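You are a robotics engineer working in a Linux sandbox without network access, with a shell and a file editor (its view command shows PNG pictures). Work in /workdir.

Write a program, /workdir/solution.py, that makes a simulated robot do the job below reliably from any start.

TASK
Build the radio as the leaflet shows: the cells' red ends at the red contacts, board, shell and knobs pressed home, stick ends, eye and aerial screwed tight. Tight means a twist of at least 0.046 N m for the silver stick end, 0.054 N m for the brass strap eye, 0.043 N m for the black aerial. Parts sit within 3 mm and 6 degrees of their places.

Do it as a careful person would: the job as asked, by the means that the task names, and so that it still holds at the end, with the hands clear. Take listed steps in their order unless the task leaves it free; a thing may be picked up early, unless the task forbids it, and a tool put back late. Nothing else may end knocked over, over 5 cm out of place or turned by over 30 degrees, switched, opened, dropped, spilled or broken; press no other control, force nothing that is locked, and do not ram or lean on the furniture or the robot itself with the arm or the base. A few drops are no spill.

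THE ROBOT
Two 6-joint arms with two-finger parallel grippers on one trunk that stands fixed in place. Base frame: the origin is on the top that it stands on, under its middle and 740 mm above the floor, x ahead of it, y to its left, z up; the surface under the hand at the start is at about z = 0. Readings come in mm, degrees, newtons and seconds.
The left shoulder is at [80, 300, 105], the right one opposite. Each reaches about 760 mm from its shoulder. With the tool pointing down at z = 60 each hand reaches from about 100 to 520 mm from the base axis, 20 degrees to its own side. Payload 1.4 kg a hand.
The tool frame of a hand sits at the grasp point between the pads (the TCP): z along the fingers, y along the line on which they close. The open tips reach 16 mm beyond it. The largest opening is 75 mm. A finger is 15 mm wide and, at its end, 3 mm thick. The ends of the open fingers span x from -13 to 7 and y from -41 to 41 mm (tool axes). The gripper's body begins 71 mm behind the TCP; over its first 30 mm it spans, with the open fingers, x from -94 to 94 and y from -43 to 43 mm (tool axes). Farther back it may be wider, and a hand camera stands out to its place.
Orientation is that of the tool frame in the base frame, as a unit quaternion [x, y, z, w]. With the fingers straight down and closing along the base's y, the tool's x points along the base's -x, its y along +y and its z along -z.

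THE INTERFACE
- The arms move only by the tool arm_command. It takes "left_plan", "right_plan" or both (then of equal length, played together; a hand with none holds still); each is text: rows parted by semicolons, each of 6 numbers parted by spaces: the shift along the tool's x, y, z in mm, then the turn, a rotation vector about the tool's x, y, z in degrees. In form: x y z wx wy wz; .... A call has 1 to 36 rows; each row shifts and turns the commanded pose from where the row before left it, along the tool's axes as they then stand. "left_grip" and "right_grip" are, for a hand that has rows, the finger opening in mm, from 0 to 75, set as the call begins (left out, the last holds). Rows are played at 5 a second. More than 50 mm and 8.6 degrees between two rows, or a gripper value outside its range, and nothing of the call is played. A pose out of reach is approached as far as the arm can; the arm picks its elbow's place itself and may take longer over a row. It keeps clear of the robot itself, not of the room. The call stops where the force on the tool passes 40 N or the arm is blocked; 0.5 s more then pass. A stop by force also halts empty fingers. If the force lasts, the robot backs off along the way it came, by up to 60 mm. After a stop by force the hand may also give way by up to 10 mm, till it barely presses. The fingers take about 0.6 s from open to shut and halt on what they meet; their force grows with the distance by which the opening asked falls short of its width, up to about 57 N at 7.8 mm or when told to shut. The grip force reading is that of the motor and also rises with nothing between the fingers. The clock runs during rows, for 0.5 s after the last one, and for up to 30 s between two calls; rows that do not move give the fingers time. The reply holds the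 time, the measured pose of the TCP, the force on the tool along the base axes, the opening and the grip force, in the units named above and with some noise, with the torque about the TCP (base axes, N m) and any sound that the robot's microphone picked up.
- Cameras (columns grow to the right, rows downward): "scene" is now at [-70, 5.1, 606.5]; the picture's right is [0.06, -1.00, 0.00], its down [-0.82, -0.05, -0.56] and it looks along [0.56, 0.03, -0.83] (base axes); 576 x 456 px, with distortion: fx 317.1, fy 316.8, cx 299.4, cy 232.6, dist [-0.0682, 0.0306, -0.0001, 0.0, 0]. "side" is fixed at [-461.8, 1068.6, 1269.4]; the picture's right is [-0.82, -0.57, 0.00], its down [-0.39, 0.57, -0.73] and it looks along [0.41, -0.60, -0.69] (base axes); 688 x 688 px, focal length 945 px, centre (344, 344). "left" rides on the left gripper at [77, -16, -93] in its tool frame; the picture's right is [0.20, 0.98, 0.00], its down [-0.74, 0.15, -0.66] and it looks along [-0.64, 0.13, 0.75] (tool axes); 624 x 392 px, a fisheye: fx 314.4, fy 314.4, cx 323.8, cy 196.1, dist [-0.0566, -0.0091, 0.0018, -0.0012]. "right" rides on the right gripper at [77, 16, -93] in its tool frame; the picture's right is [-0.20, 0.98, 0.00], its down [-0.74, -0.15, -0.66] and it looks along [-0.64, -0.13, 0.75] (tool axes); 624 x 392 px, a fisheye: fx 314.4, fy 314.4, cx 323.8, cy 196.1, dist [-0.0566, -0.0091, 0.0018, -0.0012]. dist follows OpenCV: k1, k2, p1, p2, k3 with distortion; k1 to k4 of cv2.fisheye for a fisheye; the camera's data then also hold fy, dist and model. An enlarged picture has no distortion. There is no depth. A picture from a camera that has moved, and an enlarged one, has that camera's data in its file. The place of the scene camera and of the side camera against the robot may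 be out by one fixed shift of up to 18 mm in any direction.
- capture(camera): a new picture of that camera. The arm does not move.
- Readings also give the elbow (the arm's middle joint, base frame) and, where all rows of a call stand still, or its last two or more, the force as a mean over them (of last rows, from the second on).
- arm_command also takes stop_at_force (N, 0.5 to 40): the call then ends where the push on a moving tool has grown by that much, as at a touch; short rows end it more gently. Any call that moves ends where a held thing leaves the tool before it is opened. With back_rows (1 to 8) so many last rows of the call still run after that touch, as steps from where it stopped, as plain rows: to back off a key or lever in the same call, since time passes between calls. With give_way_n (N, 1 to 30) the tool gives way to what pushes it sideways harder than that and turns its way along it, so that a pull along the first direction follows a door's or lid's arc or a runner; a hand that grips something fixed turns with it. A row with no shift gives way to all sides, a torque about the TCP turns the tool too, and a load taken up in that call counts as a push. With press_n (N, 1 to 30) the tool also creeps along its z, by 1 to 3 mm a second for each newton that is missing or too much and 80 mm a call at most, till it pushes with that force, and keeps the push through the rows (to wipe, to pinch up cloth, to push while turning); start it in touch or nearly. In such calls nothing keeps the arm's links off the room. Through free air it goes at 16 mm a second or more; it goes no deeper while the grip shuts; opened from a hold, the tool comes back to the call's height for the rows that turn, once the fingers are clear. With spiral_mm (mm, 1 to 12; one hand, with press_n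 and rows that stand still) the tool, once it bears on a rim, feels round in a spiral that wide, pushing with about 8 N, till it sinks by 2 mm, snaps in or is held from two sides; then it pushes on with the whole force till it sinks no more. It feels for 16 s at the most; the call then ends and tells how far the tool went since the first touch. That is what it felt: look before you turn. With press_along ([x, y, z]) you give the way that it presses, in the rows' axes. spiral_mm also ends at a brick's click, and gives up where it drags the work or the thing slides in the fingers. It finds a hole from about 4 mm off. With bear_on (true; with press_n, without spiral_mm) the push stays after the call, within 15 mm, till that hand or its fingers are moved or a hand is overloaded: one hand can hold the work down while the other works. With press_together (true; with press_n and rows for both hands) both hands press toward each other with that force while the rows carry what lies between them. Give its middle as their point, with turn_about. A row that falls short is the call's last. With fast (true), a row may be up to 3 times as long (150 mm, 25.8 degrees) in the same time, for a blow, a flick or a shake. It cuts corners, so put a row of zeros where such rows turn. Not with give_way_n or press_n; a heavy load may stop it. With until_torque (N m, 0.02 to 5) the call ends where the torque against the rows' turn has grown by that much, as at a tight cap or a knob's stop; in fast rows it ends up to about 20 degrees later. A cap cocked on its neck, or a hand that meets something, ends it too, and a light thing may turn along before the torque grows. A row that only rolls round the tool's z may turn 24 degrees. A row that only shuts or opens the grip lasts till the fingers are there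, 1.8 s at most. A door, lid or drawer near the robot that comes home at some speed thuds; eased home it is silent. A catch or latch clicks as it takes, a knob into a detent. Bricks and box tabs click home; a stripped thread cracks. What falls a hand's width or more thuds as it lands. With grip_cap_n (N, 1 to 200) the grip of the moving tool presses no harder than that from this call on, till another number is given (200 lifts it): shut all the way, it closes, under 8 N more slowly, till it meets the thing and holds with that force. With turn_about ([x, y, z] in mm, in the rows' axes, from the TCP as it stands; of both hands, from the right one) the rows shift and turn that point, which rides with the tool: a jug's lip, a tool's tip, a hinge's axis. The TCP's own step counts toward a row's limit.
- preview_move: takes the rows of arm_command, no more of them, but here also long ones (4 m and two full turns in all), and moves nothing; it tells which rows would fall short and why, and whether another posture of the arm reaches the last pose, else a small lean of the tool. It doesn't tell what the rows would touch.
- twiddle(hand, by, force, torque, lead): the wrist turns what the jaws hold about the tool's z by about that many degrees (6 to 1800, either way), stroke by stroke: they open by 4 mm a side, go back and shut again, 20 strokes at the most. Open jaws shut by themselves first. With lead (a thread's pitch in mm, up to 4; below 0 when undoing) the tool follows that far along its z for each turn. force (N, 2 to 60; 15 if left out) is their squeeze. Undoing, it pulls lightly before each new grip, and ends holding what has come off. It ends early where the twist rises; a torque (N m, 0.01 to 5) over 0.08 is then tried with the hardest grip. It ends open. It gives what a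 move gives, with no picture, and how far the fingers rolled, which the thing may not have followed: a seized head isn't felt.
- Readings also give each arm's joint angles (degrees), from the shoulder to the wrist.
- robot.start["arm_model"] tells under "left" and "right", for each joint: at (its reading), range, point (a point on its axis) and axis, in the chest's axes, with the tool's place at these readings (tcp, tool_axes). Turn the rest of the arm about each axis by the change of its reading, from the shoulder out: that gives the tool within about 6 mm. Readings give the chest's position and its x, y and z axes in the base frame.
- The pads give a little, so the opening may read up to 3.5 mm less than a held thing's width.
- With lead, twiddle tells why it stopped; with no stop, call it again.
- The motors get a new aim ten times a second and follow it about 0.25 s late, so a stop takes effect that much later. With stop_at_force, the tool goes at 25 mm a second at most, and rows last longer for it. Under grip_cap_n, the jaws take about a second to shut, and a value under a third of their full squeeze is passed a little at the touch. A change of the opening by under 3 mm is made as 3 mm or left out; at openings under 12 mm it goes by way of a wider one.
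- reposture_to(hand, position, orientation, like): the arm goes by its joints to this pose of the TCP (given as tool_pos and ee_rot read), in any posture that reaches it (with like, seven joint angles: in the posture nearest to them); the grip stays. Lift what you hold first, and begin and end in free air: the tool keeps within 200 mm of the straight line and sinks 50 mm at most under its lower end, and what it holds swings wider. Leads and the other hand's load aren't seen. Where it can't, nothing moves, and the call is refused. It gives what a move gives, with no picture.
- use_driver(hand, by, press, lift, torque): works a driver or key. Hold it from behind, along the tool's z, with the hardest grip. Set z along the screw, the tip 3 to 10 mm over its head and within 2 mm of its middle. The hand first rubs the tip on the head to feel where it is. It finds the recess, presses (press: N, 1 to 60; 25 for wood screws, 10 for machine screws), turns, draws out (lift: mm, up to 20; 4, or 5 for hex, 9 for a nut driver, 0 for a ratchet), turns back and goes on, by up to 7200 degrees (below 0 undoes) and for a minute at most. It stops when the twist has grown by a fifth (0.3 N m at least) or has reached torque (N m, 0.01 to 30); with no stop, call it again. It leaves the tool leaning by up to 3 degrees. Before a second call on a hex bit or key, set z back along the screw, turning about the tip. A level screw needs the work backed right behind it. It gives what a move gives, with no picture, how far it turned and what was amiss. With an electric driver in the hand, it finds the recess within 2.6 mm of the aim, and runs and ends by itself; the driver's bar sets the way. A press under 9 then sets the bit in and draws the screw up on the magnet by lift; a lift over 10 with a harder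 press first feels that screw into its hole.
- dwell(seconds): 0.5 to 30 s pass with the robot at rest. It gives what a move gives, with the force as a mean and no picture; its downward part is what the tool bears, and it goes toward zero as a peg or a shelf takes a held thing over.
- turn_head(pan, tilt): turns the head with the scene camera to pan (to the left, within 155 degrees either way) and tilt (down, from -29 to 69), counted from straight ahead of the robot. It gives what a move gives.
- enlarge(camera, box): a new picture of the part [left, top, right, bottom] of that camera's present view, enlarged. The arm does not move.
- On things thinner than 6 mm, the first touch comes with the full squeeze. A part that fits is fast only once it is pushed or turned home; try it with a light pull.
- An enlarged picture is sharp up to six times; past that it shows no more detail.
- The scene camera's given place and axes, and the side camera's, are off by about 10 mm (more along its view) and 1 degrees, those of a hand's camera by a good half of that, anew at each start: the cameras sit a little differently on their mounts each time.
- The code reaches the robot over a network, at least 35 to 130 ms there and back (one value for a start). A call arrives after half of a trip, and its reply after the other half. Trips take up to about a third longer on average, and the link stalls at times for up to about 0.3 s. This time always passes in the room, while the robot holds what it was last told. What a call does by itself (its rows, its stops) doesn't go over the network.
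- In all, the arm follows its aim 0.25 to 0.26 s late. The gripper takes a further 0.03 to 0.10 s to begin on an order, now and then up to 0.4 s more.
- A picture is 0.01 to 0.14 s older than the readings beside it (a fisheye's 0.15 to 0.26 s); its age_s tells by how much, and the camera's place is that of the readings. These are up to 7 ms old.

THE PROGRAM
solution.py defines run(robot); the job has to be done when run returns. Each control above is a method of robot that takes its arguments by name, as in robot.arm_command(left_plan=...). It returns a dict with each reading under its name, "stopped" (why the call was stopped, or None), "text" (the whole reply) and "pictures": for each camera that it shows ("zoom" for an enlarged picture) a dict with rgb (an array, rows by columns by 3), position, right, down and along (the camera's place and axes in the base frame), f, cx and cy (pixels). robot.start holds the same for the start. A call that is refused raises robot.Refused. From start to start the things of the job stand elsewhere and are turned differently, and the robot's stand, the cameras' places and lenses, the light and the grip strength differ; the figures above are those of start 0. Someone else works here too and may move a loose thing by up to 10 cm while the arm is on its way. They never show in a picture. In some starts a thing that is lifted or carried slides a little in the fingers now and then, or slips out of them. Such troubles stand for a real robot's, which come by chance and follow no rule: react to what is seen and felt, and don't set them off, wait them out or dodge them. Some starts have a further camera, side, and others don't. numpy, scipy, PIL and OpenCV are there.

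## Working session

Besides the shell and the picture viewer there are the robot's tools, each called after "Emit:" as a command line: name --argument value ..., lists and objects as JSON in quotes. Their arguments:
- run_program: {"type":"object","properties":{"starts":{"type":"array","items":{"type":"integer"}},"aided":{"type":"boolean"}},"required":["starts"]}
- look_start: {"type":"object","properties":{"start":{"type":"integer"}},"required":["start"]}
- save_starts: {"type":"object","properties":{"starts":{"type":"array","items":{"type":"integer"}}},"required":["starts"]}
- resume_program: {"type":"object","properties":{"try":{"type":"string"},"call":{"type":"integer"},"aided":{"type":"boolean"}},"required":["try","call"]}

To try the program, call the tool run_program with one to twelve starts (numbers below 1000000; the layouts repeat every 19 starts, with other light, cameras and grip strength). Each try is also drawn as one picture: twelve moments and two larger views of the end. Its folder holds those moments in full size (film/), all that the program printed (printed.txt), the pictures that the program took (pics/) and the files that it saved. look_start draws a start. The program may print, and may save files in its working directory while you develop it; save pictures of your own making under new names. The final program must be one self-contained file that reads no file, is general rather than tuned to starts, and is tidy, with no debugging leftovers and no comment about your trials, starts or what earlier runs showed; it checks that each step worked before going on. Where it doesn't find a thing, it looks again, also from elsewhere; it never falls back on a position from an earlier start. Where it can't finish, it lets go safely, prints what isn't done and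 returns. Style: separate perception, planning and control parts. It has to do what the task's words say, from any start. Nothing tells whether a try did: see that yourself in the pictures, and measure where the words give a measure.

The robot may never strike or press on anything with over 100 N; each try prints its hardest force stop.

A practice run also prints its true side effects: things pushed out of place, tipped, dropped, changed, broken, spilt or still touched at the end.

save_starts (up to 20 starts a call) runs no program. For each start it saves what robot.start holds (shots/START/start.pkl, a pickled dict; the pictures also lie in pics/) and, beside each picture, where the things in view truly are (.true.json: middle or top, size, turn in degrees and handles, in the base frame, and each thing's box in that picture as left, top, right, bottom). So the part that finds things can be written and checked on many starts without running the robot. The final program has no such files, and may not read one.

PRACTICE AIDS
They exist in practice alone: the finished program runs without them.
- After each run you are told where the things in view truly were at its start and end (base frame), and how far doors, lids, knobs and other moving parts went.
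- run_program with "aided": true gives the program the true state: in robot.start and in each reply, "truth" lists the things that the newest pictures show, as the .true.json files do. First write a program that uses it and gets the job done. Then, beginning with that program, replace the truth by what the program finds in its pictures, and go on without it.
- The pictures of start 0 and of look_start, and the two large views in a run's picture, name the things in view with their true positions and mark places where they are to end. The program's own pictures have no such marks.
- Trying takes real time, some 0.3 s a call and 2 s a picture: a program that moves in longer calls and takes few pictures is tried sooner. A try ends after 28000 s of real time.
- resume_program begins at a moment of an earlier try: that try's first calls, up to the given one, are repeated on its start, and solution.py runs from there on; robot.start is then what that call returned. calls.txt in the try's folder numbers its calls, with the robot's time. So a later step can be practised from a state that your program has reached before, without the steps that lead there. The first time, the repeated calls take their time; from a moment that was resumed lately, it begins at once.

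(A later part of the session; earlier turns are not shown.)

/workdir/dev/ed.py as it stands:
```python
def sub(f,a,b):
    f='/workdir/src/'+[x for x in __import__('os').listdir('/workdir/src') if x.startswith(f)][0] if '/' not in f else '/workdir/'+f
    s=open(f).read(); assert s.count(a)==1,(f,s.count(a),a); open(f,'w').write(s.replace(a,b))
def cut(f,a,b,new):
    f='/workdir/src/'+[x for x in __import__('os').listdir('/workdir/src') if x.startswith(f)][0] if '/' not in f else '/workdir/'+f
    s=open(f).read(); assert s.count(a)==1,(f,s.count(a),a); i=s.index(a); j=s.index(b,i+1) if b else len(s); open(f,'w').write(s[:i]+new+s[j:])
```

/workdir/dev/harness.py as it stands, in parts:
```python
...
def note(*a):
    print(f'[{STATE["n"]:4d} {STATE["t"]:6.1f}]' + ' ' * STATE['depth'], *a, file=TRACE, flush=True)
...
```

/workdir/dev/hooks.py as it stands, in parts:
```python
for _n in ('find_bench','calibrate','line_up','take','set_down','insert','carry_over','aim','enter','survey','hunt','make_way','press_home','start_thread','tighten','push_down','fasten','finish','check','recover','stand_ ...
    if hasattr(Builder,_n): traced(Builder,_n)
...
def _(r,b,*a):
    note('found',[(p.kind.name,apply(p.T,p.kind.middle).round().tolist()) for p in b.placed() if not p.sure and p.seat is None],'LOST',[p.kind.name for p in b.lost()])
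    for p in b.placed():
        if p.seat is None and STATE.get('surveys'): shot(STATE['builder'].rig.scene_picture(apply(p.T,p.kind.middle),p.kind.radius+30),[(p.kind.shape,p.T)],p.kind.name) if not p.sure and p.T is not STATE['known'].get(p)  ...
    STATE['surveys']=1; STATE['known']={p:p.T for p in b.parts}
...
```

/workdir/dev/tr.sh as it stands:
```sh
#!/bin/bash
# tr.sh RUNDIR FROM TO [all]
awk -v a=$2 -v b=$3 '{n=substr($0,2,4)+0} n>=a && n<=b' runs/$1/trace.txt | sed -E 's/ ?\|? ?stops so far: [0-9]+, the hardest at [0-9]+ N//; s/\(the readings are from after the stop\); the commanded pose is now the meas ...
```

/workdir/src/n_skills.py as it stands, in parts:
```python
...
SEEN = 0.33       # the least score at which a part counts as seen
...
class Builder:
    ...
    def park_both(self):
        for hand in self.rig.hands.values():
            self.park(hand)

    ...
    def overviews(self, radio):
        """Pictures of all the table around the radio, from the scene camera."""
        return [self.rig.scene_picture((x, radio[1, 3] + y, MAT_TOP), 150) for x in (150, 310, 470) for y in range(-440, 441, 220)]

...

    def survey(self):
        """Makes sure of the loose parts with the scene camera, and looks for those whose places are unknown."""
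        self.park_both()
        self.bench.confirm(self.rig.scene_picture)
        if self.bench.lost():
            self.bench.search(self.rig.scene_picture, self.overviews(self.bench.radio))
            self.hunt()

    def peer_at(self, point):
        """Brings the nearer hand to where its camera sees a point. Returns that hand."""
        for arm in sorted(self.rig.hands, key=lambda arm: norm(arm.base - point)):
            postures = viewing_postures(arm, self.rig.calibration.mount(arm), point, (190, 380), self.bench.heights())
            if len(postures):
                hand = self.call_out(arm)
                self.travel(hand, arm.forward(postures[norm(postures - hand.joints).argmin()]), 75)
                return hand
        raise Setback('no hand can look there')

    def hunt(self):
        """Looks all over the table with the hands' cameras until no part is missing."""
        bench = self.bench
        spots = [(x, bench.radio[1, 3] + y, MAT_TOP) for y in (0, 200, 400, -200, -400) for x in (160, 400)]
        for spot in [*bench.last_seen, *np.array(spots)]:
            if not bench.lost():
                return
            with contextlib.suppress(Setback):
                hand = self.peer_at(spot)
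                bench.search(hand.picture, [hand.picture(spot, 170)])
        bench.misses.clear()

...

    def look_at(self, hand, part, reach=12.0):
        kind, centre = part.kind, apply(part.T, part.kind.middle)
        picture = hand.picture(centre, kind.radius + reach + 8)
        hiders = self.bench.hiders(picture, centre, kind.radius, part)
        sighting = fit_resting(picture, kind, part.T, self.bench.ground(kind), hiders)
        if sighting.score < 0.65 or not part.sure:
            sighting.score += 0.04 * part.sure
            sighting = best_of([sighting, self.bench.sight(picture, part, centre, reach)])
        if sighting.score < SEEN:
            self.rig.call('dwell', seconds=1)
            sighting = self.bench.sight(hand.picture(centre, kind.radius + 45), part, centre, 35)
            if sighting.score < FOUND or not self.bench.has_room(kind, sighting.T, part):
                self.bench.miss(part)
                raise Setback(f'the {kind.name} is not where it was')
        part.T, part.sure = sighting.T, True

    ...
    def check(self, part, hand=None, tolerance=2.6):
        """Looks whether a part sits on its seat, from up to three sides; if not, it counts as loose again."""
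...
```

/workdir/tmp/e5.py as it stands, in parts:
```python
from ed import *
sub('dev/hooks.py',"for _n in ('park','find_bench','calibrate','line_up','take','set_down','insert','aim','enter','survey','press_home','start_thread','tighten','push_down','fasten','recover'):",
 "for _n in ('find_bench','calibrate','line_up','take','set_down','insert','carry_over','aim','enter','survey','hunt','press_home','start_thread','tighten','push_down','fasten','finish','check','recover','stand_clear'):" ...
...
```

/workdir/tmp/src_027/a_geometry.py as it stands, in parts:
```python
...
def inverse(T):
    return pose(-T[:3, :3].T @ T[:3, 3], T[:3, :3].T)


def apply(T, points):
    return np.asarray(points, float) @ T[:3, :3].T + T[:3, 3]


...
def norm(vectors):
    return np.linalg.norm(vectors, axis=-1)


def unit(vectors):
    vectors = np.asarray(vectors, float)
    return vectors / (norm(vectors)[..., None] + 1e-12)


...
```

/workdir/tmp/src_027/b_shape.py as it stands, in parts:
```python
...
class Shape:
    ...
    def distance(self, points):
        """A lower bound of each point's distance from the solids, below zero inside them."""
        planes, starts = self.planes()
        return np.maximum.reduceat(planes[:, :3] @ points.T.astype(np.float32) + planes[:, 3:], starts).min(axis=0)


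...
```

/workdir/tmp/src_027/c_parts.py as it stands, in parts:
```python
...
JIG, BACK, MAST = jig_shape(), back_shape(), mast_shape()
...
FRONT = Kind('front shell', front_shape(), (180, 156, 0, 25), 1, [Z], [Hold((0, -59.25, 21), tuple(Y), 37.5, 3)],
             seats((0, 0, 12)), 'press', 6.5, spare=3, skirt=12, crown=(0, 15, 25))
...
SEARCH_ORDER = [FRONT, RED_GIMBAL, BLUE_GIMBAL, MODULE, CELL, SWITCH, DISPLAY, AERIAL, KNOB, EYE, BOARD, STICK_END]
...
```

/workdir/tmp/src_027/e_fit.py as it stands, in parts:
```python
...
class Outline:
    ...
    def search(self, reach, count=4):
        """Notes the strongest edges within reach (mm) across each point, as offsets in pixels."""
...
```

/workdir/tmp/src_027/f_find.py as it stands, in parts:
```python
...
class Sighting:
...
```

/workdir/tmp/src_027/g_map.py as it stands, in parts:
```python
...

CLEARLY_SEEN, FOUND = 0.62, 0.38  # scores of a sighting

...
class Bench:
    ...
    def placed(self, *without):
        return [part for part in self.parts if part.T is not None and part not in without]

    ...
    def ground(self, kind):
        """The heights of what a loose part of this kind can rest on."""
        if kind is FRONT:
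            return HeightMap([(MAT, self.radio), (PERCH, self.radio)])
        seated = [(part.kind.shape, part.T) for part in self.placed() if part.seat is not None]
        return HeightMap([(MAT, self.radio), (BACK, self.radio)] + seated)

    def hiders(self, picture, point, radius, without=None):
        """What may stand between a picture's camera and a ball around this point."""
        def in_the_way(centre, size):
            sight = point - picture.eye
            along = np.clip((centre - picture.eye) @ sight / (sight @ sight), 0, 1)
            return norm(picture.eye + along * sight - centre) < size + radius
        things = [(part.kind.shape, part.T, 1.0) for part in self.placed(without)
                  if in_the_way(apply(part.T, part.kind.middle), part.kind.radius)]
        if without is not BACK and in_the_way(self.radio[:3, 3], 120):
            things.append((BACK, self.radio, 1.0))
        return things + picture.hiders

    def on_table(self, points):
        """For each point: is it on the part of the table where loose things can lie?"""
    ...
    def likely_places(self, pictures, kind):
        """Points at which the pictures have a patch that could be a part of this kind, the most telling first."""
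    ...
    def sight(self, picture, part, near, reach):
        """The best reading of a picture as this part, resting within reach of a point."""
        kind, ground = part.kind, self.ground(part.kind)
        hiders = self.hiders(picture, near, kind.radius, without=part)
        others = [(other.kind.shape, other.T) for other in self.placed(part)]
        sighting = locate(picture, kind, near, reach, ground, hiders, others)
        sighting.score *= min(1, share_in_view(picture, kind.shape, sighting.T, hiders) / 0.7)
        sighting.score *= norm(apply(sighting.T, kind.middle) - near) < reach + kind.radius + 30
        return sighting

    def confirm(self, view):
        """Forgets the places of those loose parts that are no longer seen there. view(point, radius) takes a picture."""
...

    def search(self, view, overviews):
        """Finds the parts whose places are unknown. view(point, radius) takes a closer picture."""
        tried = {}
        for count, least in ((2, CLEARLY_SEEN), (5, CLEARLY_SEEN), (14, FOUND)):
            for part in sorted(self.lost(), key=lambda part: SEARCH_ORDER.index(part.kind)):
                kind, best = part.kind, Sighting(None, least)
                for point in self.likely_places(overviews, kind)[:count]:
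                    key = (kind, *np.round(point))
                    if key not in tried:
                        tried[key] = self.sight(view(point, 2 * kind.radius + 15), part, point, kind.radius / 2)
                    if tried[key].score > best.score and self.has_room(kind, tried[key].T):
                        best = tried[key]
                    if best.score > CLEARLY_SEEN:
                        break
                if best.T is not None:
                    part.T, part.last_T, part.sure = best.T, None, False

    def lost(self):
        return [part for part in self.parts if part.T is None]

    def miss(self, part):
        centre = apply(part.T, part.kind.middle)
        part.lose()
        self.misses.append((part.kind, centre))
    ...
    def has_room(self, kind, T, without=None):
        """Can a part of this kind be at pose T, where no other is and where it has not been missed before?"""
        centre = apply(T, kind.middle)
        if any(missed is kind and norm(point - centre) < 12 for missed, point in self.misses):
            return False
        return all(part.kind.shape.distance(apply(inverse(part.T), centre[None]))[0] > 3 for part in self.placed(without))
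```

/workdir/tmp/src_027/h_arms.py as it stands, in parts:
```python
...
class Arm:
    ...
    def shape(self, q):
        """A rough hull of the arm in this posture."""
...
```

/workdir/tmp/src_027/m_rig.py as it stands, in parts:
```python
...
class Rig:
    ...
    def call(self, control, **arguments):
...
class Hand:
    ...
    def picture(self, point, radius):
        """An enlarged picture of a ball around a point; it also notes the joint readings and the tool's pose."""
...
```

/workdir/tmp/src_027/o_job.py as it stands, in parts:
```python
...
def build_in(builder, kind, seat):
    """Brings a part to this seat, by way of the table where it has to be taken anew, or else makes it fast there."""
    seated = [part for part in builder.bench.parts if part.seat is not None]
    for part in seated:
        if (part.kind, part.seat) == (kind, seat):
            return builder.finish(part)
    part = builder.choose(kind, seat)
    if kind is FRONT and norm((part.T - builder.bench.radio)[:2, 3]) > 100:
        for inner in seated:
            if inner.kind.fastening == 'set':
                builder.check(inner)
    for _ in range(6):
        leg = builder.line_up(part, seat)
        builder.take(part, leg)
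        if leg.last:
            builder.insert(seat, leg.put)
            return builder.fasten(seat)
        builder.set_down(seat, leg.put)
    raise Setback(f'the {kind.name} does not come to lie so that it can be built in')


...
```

```bash
cd /workdir && export PYTHONPATH=$PYTHONPATH:/workdir/dev OMP_NUM_THREADS=1 && cat > tmp/e2.py <<'EOF'
from ed import *
sub('g_','''CLEARLY_SEEN, FOUND = 0.62, 0.38  # scores of a sighting''','''CLEARLY_SEEN, VERIFIED, FOUND = 0.62, 0.46, 0.38  # scores of a sighting''')
sub('g_','''            things.append((BACK, self.radio, 1.0))
''','''            things.append((BACK, self.radio, 1.0))
        if apply(inverse(self.leaflet[1]), point)[1] > -radius:
            things.append((*self.leaflet, 1.0))
''')
sub('g_','''        sighting.score *= norm(apply(sighting.T, kind.middle) - near) < reach + kind.radius + 30
        return sighting
''','''        centre = apply(sighting.T, kind.middle)
        alike = np.reshape([apply(other.T, kind.middle) for other in self.placed(part) if other.kind is kind], (-1, 3))
        in_line = norm(np.cross(alike - centre, unit(centre - picture.eye))) < kind.holds[0].width / 2
        if in_line.any() or norm(centre - near) > reach + kind.radius + 30:
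            sighting.score = 0.0
        return sighting
''')
cut('g_','''    def search(self, view, overviews):''','''    def lost(self)''','''    def search(self, view, overviews):
        """Finds the parts whose places are unknown, and returns those that it has seen but faintly.

        view(point, radius) takes a closer picture.
        """
        tried, faint = {}, []
        for count, least in ((2, CLEARLY_SEEN), (5, CLEARLY_SEEN), (14, FOUND)):
            for part in sorted(self.lost(), key=lambda part: SEARCH_ORDER.index(part.kind)):
                kind, best = part.kind, Sighting(None, least)
                for point in self.likely_places(overviews, kind)[:count]:
                    key = (kind, *np.round(point))
                    if key not in tried:
                        tried[key] = self.sight(view(point, 2 * kind.radius + 15), part, point, kind.radius / 2)
                    if tried[key].score > best.score and self.has_room(kind, tried[key].T):
                        best = tried[key]
                    if best.score > CLEARLY_SEEN:
                        break
                if best.T is not None:
                    part.T, part.last_T, part.sure = best.T, None, False
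                    faint += [part] * int(best.score < CLEARLY_SEEN)
        return faint

''')
cut('n_','''    def survey(self):''','''    def peer_at(''','''    def survey(self):
        """Makes sure of the loose parts with the scene camera, and looks for those whose places are unknown."""
        bench, view = self.bench, self.rig.scene_picture
        self.park_both()
        bench.confirm(view)
        if bench.lost():
            self.verify(bench.search(view, self.overviews(bench.radio)))
            self.hunt()
        if bench.lost():
            self.park_both()
            bench.search(view, self.overviews(bench.radio))

    def verify(self, parts):
        """Has a closer look at parts that were seen but faintly, and forgets those that are not there."""
        for part in parts:
            with contextlib.suppress(Setback):
                self.look_at(self.peer_at(apply(part.T, part.kind.middle)), part, VERIFIED)
            part.last_T = None

''')
sub('n_','''                bench.search(hand.picture, [hand.picture(spot, 170)])
''','''                self.verify(bench.search(hand.picture, [hand.picture(spot, 170)]))
''')
sub('n_','''    def look_at(self, hand, part, reach=12.0):
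        kind, centre = part.kind, apply(part.T, part.kind.middle)
''','''    def look_at(self, hand, part, least=SEEN):
        """Measures how a part lies. Under the least score it looks again, and wider."""
        kind, centre, reach = part.kind, apply(part.T, part.kind.middle), 12
''')
sub('n_','''        if sighting.score < SEEN:
            self.rig.call('dwell', seconds=1)''','''        if sighting.score < least:
            self.rig.call('dwell', seconds=1)''')
sub('n_','''            if sighting.score < FOUND or not''','''            if sighting.score < max(FOUND, least) or not''')
sub('dev/hooks.py',"'survey','hunt',","'survey','verify','hunt',")
sub('dev/hooks.py',"""    note('found',[""","""    note('faint',[p.kind.name for p in r]); note('found',[""")
EOF
python tmp/e2.py; W=165 dev/tr.sh 027_start121 555 1125 | grep -E "STEP|FAILED|found|saw|seated|leg|held|left the|check|hunt" | sed -E "s/\('(front|strap|knob|stick|aerial)[^)]*\),? ?//g" | awk '!(/leg/ && prev ~ /leg/) {print} {prev=$0}' | cut -c1-150 | head -90
```

```text
[ 555 882.4] seated switch [-0.05 -0.12 1.12 0.75] 0.81 seat vs truth [ 0. -0. 0.1]
[ 555 882.4] check switch
[ 556 882.4] seated switch [-0.08 0.38 0.44 0.95] 0.83 seat vs truth [1. 0. 0.1]
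[ 556 882.4] leg left slant 0 last True cost 1.9 take [311. 363. 43.] put [253. 45. 55.] q [-19. 6. 118. 54. 91. 34.]
[ 558 889.2] saw front shell 0.59 [262.8 394.7 20.7] up [-0. 0. 1.] vs truth [ 0.4 -1.6 -0.3]
[ 558 889.2] leg left slant 0 last True cost -1.1 take [311. 361. 43.] put [253. 45. 55.] q [-18. 6. 118. 54. 91. 34.]
[ 563 896.2] held front shell 0.55 moved [0.06 0.23 0.49] [-0.47 -0.01 0.31] vs truth [ 0.2 -0.7 -0.4]
[ 565 903.5] . l arm_com 34 [297.07 112.93 118.47] F [1.3, -2.3, 0.9] w 8.5 0.1 stopped in row 25 (left hand): the held thing left the tool; the comma
[ 565 903.5] SETBACK carry_over the left arm stopped short: stopped in row 25 (left hand): the held thing left the tool; the commanded pose is now the
[ 565 903.5] SETBACK insert the left arm stopped short: stopped in row 25 (left hand): the held thing left the tool; the commanded pose is now the mea
[ 565 903.5] FAILED front shell the left arm stopped short: stopped in row 25 (left hand): the held thing left the tool; the commanded pose is now the
[ 603 910.9] found [('stick
[ 605 910.9] hunt
[ 605 910.9] STEP front shell 0
[ 605 910.9] check cell
[ 606 910.9] seated cell [ 0.03 -0.28 -0.9 1.64] 0.88 seat vs truth [1. 0.8 0.5]
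[ 606 910.9] check cell
[ 607 910.9] seated cell [-0.04 -0.37 -0.05 0.6 ] 0.88 seat vs truth [-0. 0.8 0.5]
[ 607 910.9] check radio module
[ 608 910.9] seated radio module [-0.04 -0.2 0.49 0.27] 0.83 seat vs truth [ 0. 0. -0.4]
[ 608 910.9] check display
[ 609 910.9] seated display [-0.03 0.03 0.83 0.65] 0.91 seat vs truth [ 0. -0. -0.1]
[ 609 910.9] check red gimbal
[ 610 910.9] seated red gimbal [-0.2 0.21 -0.45 1.54] 0.8 seat vs truth [ 1. 0. -0.4]
[ 610 910.9] check blue gimbal
[ 611 910.9] seated blue gimbal [-0.17 0.24 -0.33 1.11] 0.78 seat vs truth [ 1. -0. -0.4]
[ 611 910.9] check switch
[ 612 910.9] seated switch [-0.04 -0.12 1.12 0.76] 0.82 seat vs truth [ 0. -0. 0.1]
[ 612 910.9] check switch
[ 613 910.9] seated switch [ 0.03 -0.15 -0.27 0.36] 0.24 seat vs truth [1. 0. 0.1]
[ 615 947.8] seated switch [0. 0. 0. 0.] 0.0 seat vs truth [1. 0. 0.1]
[ 615 947.8] SETBACK check the switch is not on its seat
[ 615 947.8] FAILED front shell the switch is not on its seat
[ 653 954.3] found [('switch', [368.0, 119.0, 36.0]), ('kno
[ 654 954.3] hunt
[ 654 954.3] STEP switch 0
[ 654 954.3] leg None
[ 658 986.7] FAILED switch the switch is not where it was
[ 689 993.3] found [('switch', [351.0, -26.0, 60.0]), ('kno
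[ 691 993.3] hunt
[ 691 993.3] STEP switch 0
[ 691 993.3] leg None
[ 695 1015.1] FAILED switch the switch is not where it was
[ 740 1022.9] found [('switch', [339.0, -26.0, 46.0]), ('stick 
[ 741 1022.9] hunt
[ 757 1067.4] found [('switch', [339.0, -26.0, 46.0]), ('kno
[ 758 1067.4] STEP switch 0
[ 758 1067.4] leg None
[ 762 1094.7] FAILED switch the switch is not where it was
[ 807 1103.3] found [('st
[ 807 1103.3] hunt
[ 828 1151.6] found [('stic
[ 838 1184.2] found [('stic
[ 849 1193.2] found [('stic
[ 853 1206.5] found [('stic
[ 855 1210.9] found [('stic
[ 857 1213.6] found [('stic
[ 859 1216.0] found [('stic
[ 864 1227.1] found [('stic
[ 873 1232.2] found [('stic
[ 876 1250.3] found [('stic
[ 880 1262.8] found [('stic
[ 880 1262.8] STEP switch 0
[ 911 1270.0] found [('switch', [351.0, -26.0, 60.0]), ('kn
[ 913 1270.0] hunt
[ 913 1270.0] leg None
[ 917 1299.7] FAILED switch the switch is not where it was
[ 962 1307.7] found [('switch', [349.0, -26.0, 43.0]), ('kn
[ 964 1307.7] hunt
[ 964 1307.7] STEP switch 0
[ 964 1307.7] leg None
[ 966 1361.3] saw switch 0.43 [350. -29.7 44.4] up [-0.03 0.99 -0.13] vs truth [-19.4 -2.7 8.4]
[ 966 1361.3] leg None
[ 968 1373.1] saw aerial 0.67 [ 455.6 -104.5 48. ] up [0.01 0. 1. ] vs truth [ 1.5 -1.5 0. ]
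[ 968 1373.1] leg right slant 15 last False cost 26.7 take [ 452. -104. 28.] put [148. -3. 20.] q [ 26. 39. 74. 59. 103. 36.]
[ 973 1380.6] held aerial 0.82 moved [ 0.55 -0.16 -0.15] [-0.55 -0.29 -0. ] vs truth [ 1.2 -0.4 -0.3]
[ 976 1387.5] held aerial 0.8 moved [ 0.02 -0.16 -0.24] [ 0.38 -0.2 -0. ] vs truth [ 0.7 1.6 -0.7]
[ 980 1393.2] leg None
[ 983 1413.0] saw front shell 0.65 [371.7 179.8 39.5] up [-0.01 -0.24 0.97] vs truth [-1.7 -0.4 0.5]
[ 983 1413.0] leg left slant 0 last False cost 26.7 take [337. 141. 75.] put [340. 301. 42.] q [ 27. 23. 90. 69. 77. -18.]
[ 988 1422.1] held front shell 0.68 moved [-0.58 -0.29 0.22] [-0.16 -0.18 0.44] vs truth [-0.9 -0.1 1. ]
[ 991 1427.2] held front shell 0.51 moved [0.08 0.35 0.32] [ 0.19 -0.09 -0.04] vs truth [-0.1 -1.7 0.7]
[ 995 1433.2] leg right slant 52 last False cost 29.8 take [347. -30. 55.] put [ 150. -102. 29.] q [ 51. 10. 117. 21. 123. 35.]
[1000 1450.3] saw switch 0.6 [423.8 -29.6 15.3] up [1. 0. 0.] vs truth [ 54.5 -3.3 -20.7]
[1000 1450.3] leg left slant 108 last False cost 44.2 take [413. -30. 28.] put [154. -90. 20.] q [ 46. 44. 65. 55. 103. 42.]
[1003 1468.3] saw switch 0.18 [366.6 -29.7 41. ] up [ 0.98 0.04 -0.19] vs truth [-2.7 -2.8 5. ]
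[1003 1468.3] leg left slant 108 last False cost 47.6 take [358. -31. 55.] put [331. 220. 28.] q [ 57. 32. 81. 60. 96. -110.]
[1005 1480.7] saw switch 0.41 [376. -22.1 61.5] up [-0. 0.02 1. ] vs truth [ 6.8 4.7 25.5]
[1005 1480.7] leg left slant 15 last True cost 17.6 take [376. -19. 66.] put [368. 122. 41.] q [ 47. 38. 67. 62. 79. -44.]
[1007 1486.8] saw switch 0.59 [368.3 -26.5 37.7] up [-0.01 0. 1. ] vs truth [-1. 0.3 1.7]
```

```bash
cd /workdir && export PYTHONPATH=$PYTHONPATH:/workdir/dev OMP_NUM_THREADS=1 && python - <<'EOF'
from ed import *
sub('o_','''    if kind is FRONT and norm((part.T - builder.bench.radio)[:2, 3]) > 100:
        for inner in seated:
            if inner.kind.fastening == 'set':
                builder.check(inner)
''','''    if kind is FRONT:
        for inner in seated:
            uncovered = kind.shape.distance((inverse(part.T) @ inner.T)[None, :3, 3])[0] > 60
            if inner.kind.fastening == 'set' and uncovered:
                builder.check(inner)
''')
EOF
grep -h "out of reach" runs/027_start*/trace.txt | grep -v "SETBACK\|FAILED" | grep -o "^\[ *[0-9]*\|(row.*" | paste - - | sed -E 's/short by.*//' | awk '{$1=""; print}' | sed -E 's/^ *[0-9]* *\(row [0-9]+://' | sort | uniq -c | sort -rn | head; for r in 121 132; do grep -n "out of reach" runs/027_start$r/trace.txt | cut -c1-330 | head -8; done; W=200 dev/tr.sh 027_start121 1108 1117 all | tail -14;  W=200 dev/tr.sh 027_start132 664 676 all | tail -22
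```

```text
     56  the arm would meet the robot's body;
1120:[1116 1642.9]    SETBACK carry_over the left arm stopped short: out of reach
1121:[1116 1642.9]   SETBACK aim the left arm stopped short: out of reach
1122:[1116 1642.9]  SETBACK insert the left arm stopped short: out of reach
1123:[1116 1642.9] FAILED switch the left arm stopped short: out of reach
1026:[ 674 1089.2]   . l arm_com 6 {'left_grip': 41.0} [ 95.82 181.44  60.  ] F [-1.2, -0.8, -0.7] w 40.6 0.0  left hand out of reach, approached as far as the arm can: row 1 (row 1: the arm would meet the robot's body; short by 5.0 mm and 6.0 degrees)
1027:[ 674 1089.2]  SETBACK line_up the left arm stopped short: out of reach
1028:[ 674 1089.2] FAILED knob the left arm stopped short: out of reach
[1112 1639.0] . l arm_com 2 [370.3 116.39 49.7 ] F [-2.5, 1.0, 29.3] w 19.0 41.1 
[1113 1640.0] . l arm_com 2 [370.63 116.48 48.14] F [-2.7, 1.4, 28.8] w 19.0 41.4 
[1114 1641.0] . l arm_com 2 [370.15 116.48 47.33] F [-2.4, 1.7, 30.2] w 19.0 41.3 
[1115 1641.0] held switch 0.73 moved [ 0.01 -0.01 0.05] [-0.01 0.16 0.04] vs truth [-2.4 3.1 -1.5]
[1115 1641.0] radio seen off by [0. 0. 0.] [0. 0. 0.] NOFIT
[1115 1641.0] MISS switch [ 0.17 -1.74 6.3 ] [0.17 0.09 0.35]
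[1115 1641.0] carry_over 0
[1116 1642.9] . l arm_com 3 [371.93 108.79 55.29] F [-3.5, 3.2, 2.8] w 19.0 41.4 
[1116 1642.9] SETBACK carry_over the left arm stopped short: out of reach
[1116 1642.9] SETBACK aim the left arm stopped short: out of reach
[1116 1642.9] SETBACK insert the left arm stopped short: out of reach
[1116 1642.9] FAILED switch the left arm stopped short: out of reach
[1116 1642.9] recover 0
[1117 1643.7] . l arm_com 1 {'grip_cap_n': 45.0, 'left_grip': 0.0} [371.93 108.59 55.29] F [-3.7, 2.3, 2.9] w 19.0 41.3 
[ 666 1070.1] radio seen off by [1.59 0.63 0.78] [-0.04 0.1 -0.18] 
[ 666 1070.1] MISS knob [-0.09 0.17 -0.06] [0.27 0.6 0. ]
[ 666 1070.1] fasten 0
[ 666 1070.1] press_home
[ 667 1072.3] . l arm_com 6 {'press_n': 10} [316.51 137.23 64.59] F [-1.2, 0.4, 8.6] w 15.8 41.6 
[ 668 1074.1] . l arm_com 6 {'press_n': 16} [316.81 137.66 63.11] F [1.2, -1.8, 16.5] w 15.6 41.7 heard: snap
[ 669 1075.9] . l arm_com 6 {'press_n': 1.5} [316.91 137.24 64.29] F [0.0, -0.9, 3.8] w 15.6 41.5 
[ 670 1076.9] . l arm_com 1 {'left_grip': 22.0} [316.61 137.44 64.09] F [1.0, -1.1, 2.1] w 21.8 0.0 
[ 671 1078.7] . l arm_com 6 [317.88 137.21 106.35] F [-0.8, 0.3, -1.8] w 21.8 0.1 
[ 671 1078.7] STEP knob 1
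[ 671 1078.7] line_up knob 1
[ 671 1078.7] leg left slant 52 last False cost 42.9 take [122. 183. 22.] put [315. 479. 29.] q [ 88. -31. 152. 61. 126. 93.]
[ 672 1084.8] . l arm_com 13 {'left_grip': 41.0} [ 93.43 179.65 60.38] F [-1.0, -2.4, 0.8] w 40.6 0.1 
[ 673 1084.8] saw knob 0.7 [131.7 185.8 9.2] up [ 1. -0.01 -0.09] vs truth [-0.3 0.9 1.2]
[ 673 1084.8] leg left slant 108 last False cost 43.0 take [129. 185. 22.] put [ 211. -116. 29.] q [ 55. -30. 149. 55. 100. 60.]
[ 674 1089.2] . l arm_com 6 {'left_grip': 41.0} [ 95.82 181.44 60. ] F [-1.2, -0.8, -0.7] w 40.6 0.0 left hand out of reach, approached as far as the arm can: row 1 (row 1: the arm would meet the robo
[ 674 1089.2] SETBACK line_up the left arm stopped short: out of reach
[ 674 1089.2] FAILED knob the left arm stopped short: out of reach
[ 674 1089.2] recover 1
[ 675 1090.8] . l arm_com 5 [ 75.52 179.91 88.09] F [0.2, 1.4, -0.3] w 40.6 0.1 
[ 675 1090.8] survey
[ 676 1097.7] . l arm_com 30 [335.35 358.76 445.57] F [1.2, 0.3, 2.2] w 40.6 0.1 
```

```bash
cd /workdir && ls && wc -l src/*.py && ls runs | tail -30
```

```text
__pycache__
dev
pics
runs
shots
solution.py
src
start0
tmp
   120 src/a_geometry.py
   166 src/b_shape.py
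   256 src/c_parts.py
    77 src/d_camera.py
   119 src/e_fit.py
   345 src/f_find.py
   205 src/g_map.py
   111 src/h_arms.py
    86 src/i_calibration.py
   520 src/k_plan.py
   238 src/m_rig.py
   618 src/n_skills.py
    77 src/o_job.py
  2938 total
023_start91
023_start92
024_start4
025_start100
025_start101
025_start102
025_start103
025_start104
025_start105
025_start107
025_start109
025_start112
025_start113
025_start95
025_start98
026_start101
026_start102
026_start96
027_start115
027_start116
027_start117
027_start118
027_start120
027_start121
027_start125
027_start126
027_start127
027_start129
027_start130
027_start132
```

```bash
cd /workdir && cat src/o_job.py
```

```text
# ======================================================================
# The job
# ======================================================================

PATIENCE = 10  # so many setbacks are borne in one step


def open_steps(bench):
    """The (kind, seat) pairs that are not done yet, in the leaflet's order."""
    done = {(part.kind, part.seat) for part in bench.parts if part.fast} if bench else set()
    return [(kind, seat) for kind in LEAFLET_ORDER for seat in range(len(kind.seats)) if (kind, seat) not in done]


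def get_ready(builder):
    for attempts_left in (2, 1, 0):
        try:
            builder.park_both()
            builder.find_bench()
            for arm in builder.rig.hands:
                builder.calibrate(arm)
            return builder.survey()
        except Exception:
            if not attempts_left:
                raise


def build_in(builder, kind, seat):
    """Brings a part to this seat, by way of the table where it has to be taken anew, or else makes it fast there."""
    seated = [part for part in builder.bench.parts if part.seat is not None]
    for part in seated:
        if (part.kind, part.seat) == (kind, seat):
            return builder.finish(part)
    part = builder.choose(kind, seat)
    if kind is FRONT:
        for inner in seated:
            uncovered = kind.shape.distance((inverse(part.T) @ inner.T)[None, :3, 3])[0] > 60
            if inner.kind.fastening == 'set' and uncovered:
                builder.check(inner)
    for _ in range(6):
        leg = builder.line_up(part, seat)
        builder.take(part, leg)
        if leg.last:
            builder.insert(seat, leg.put)
            return builder.fasten(seat)
        builder.set_down(seat, leg.put)
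    raise Setback(f'the {kind.name} does not come to lie so that it can be built in')


def build(builder):
    setbacks, troubled = collections.Counter(), False
    while steps := open_steps(builder.bench):
        try:
            if troubled:
                builder.recover(steps[0][1])
            troubled = False
            build_in(builder, *steps[0])
        except Exception:
            setbacks[steps[0]] += 1
            if setbacks[steps[0]] > PATIENCE:
                raise
            troubled = True


def run(robot):
    builder = Builder(robot)
    try:
        get_ready(builder)
        build(builder)
    except Exception as trouble:
        print(f'Giving up: {trouble}.')
    for _ in range(3):
            builder.stand_clear()
    left = [kind.name for kind, _ in open_steps(builder.bench)]
    print(f'Not built in: {", ".join(left)}.' if left else 'The radio is built.')
```

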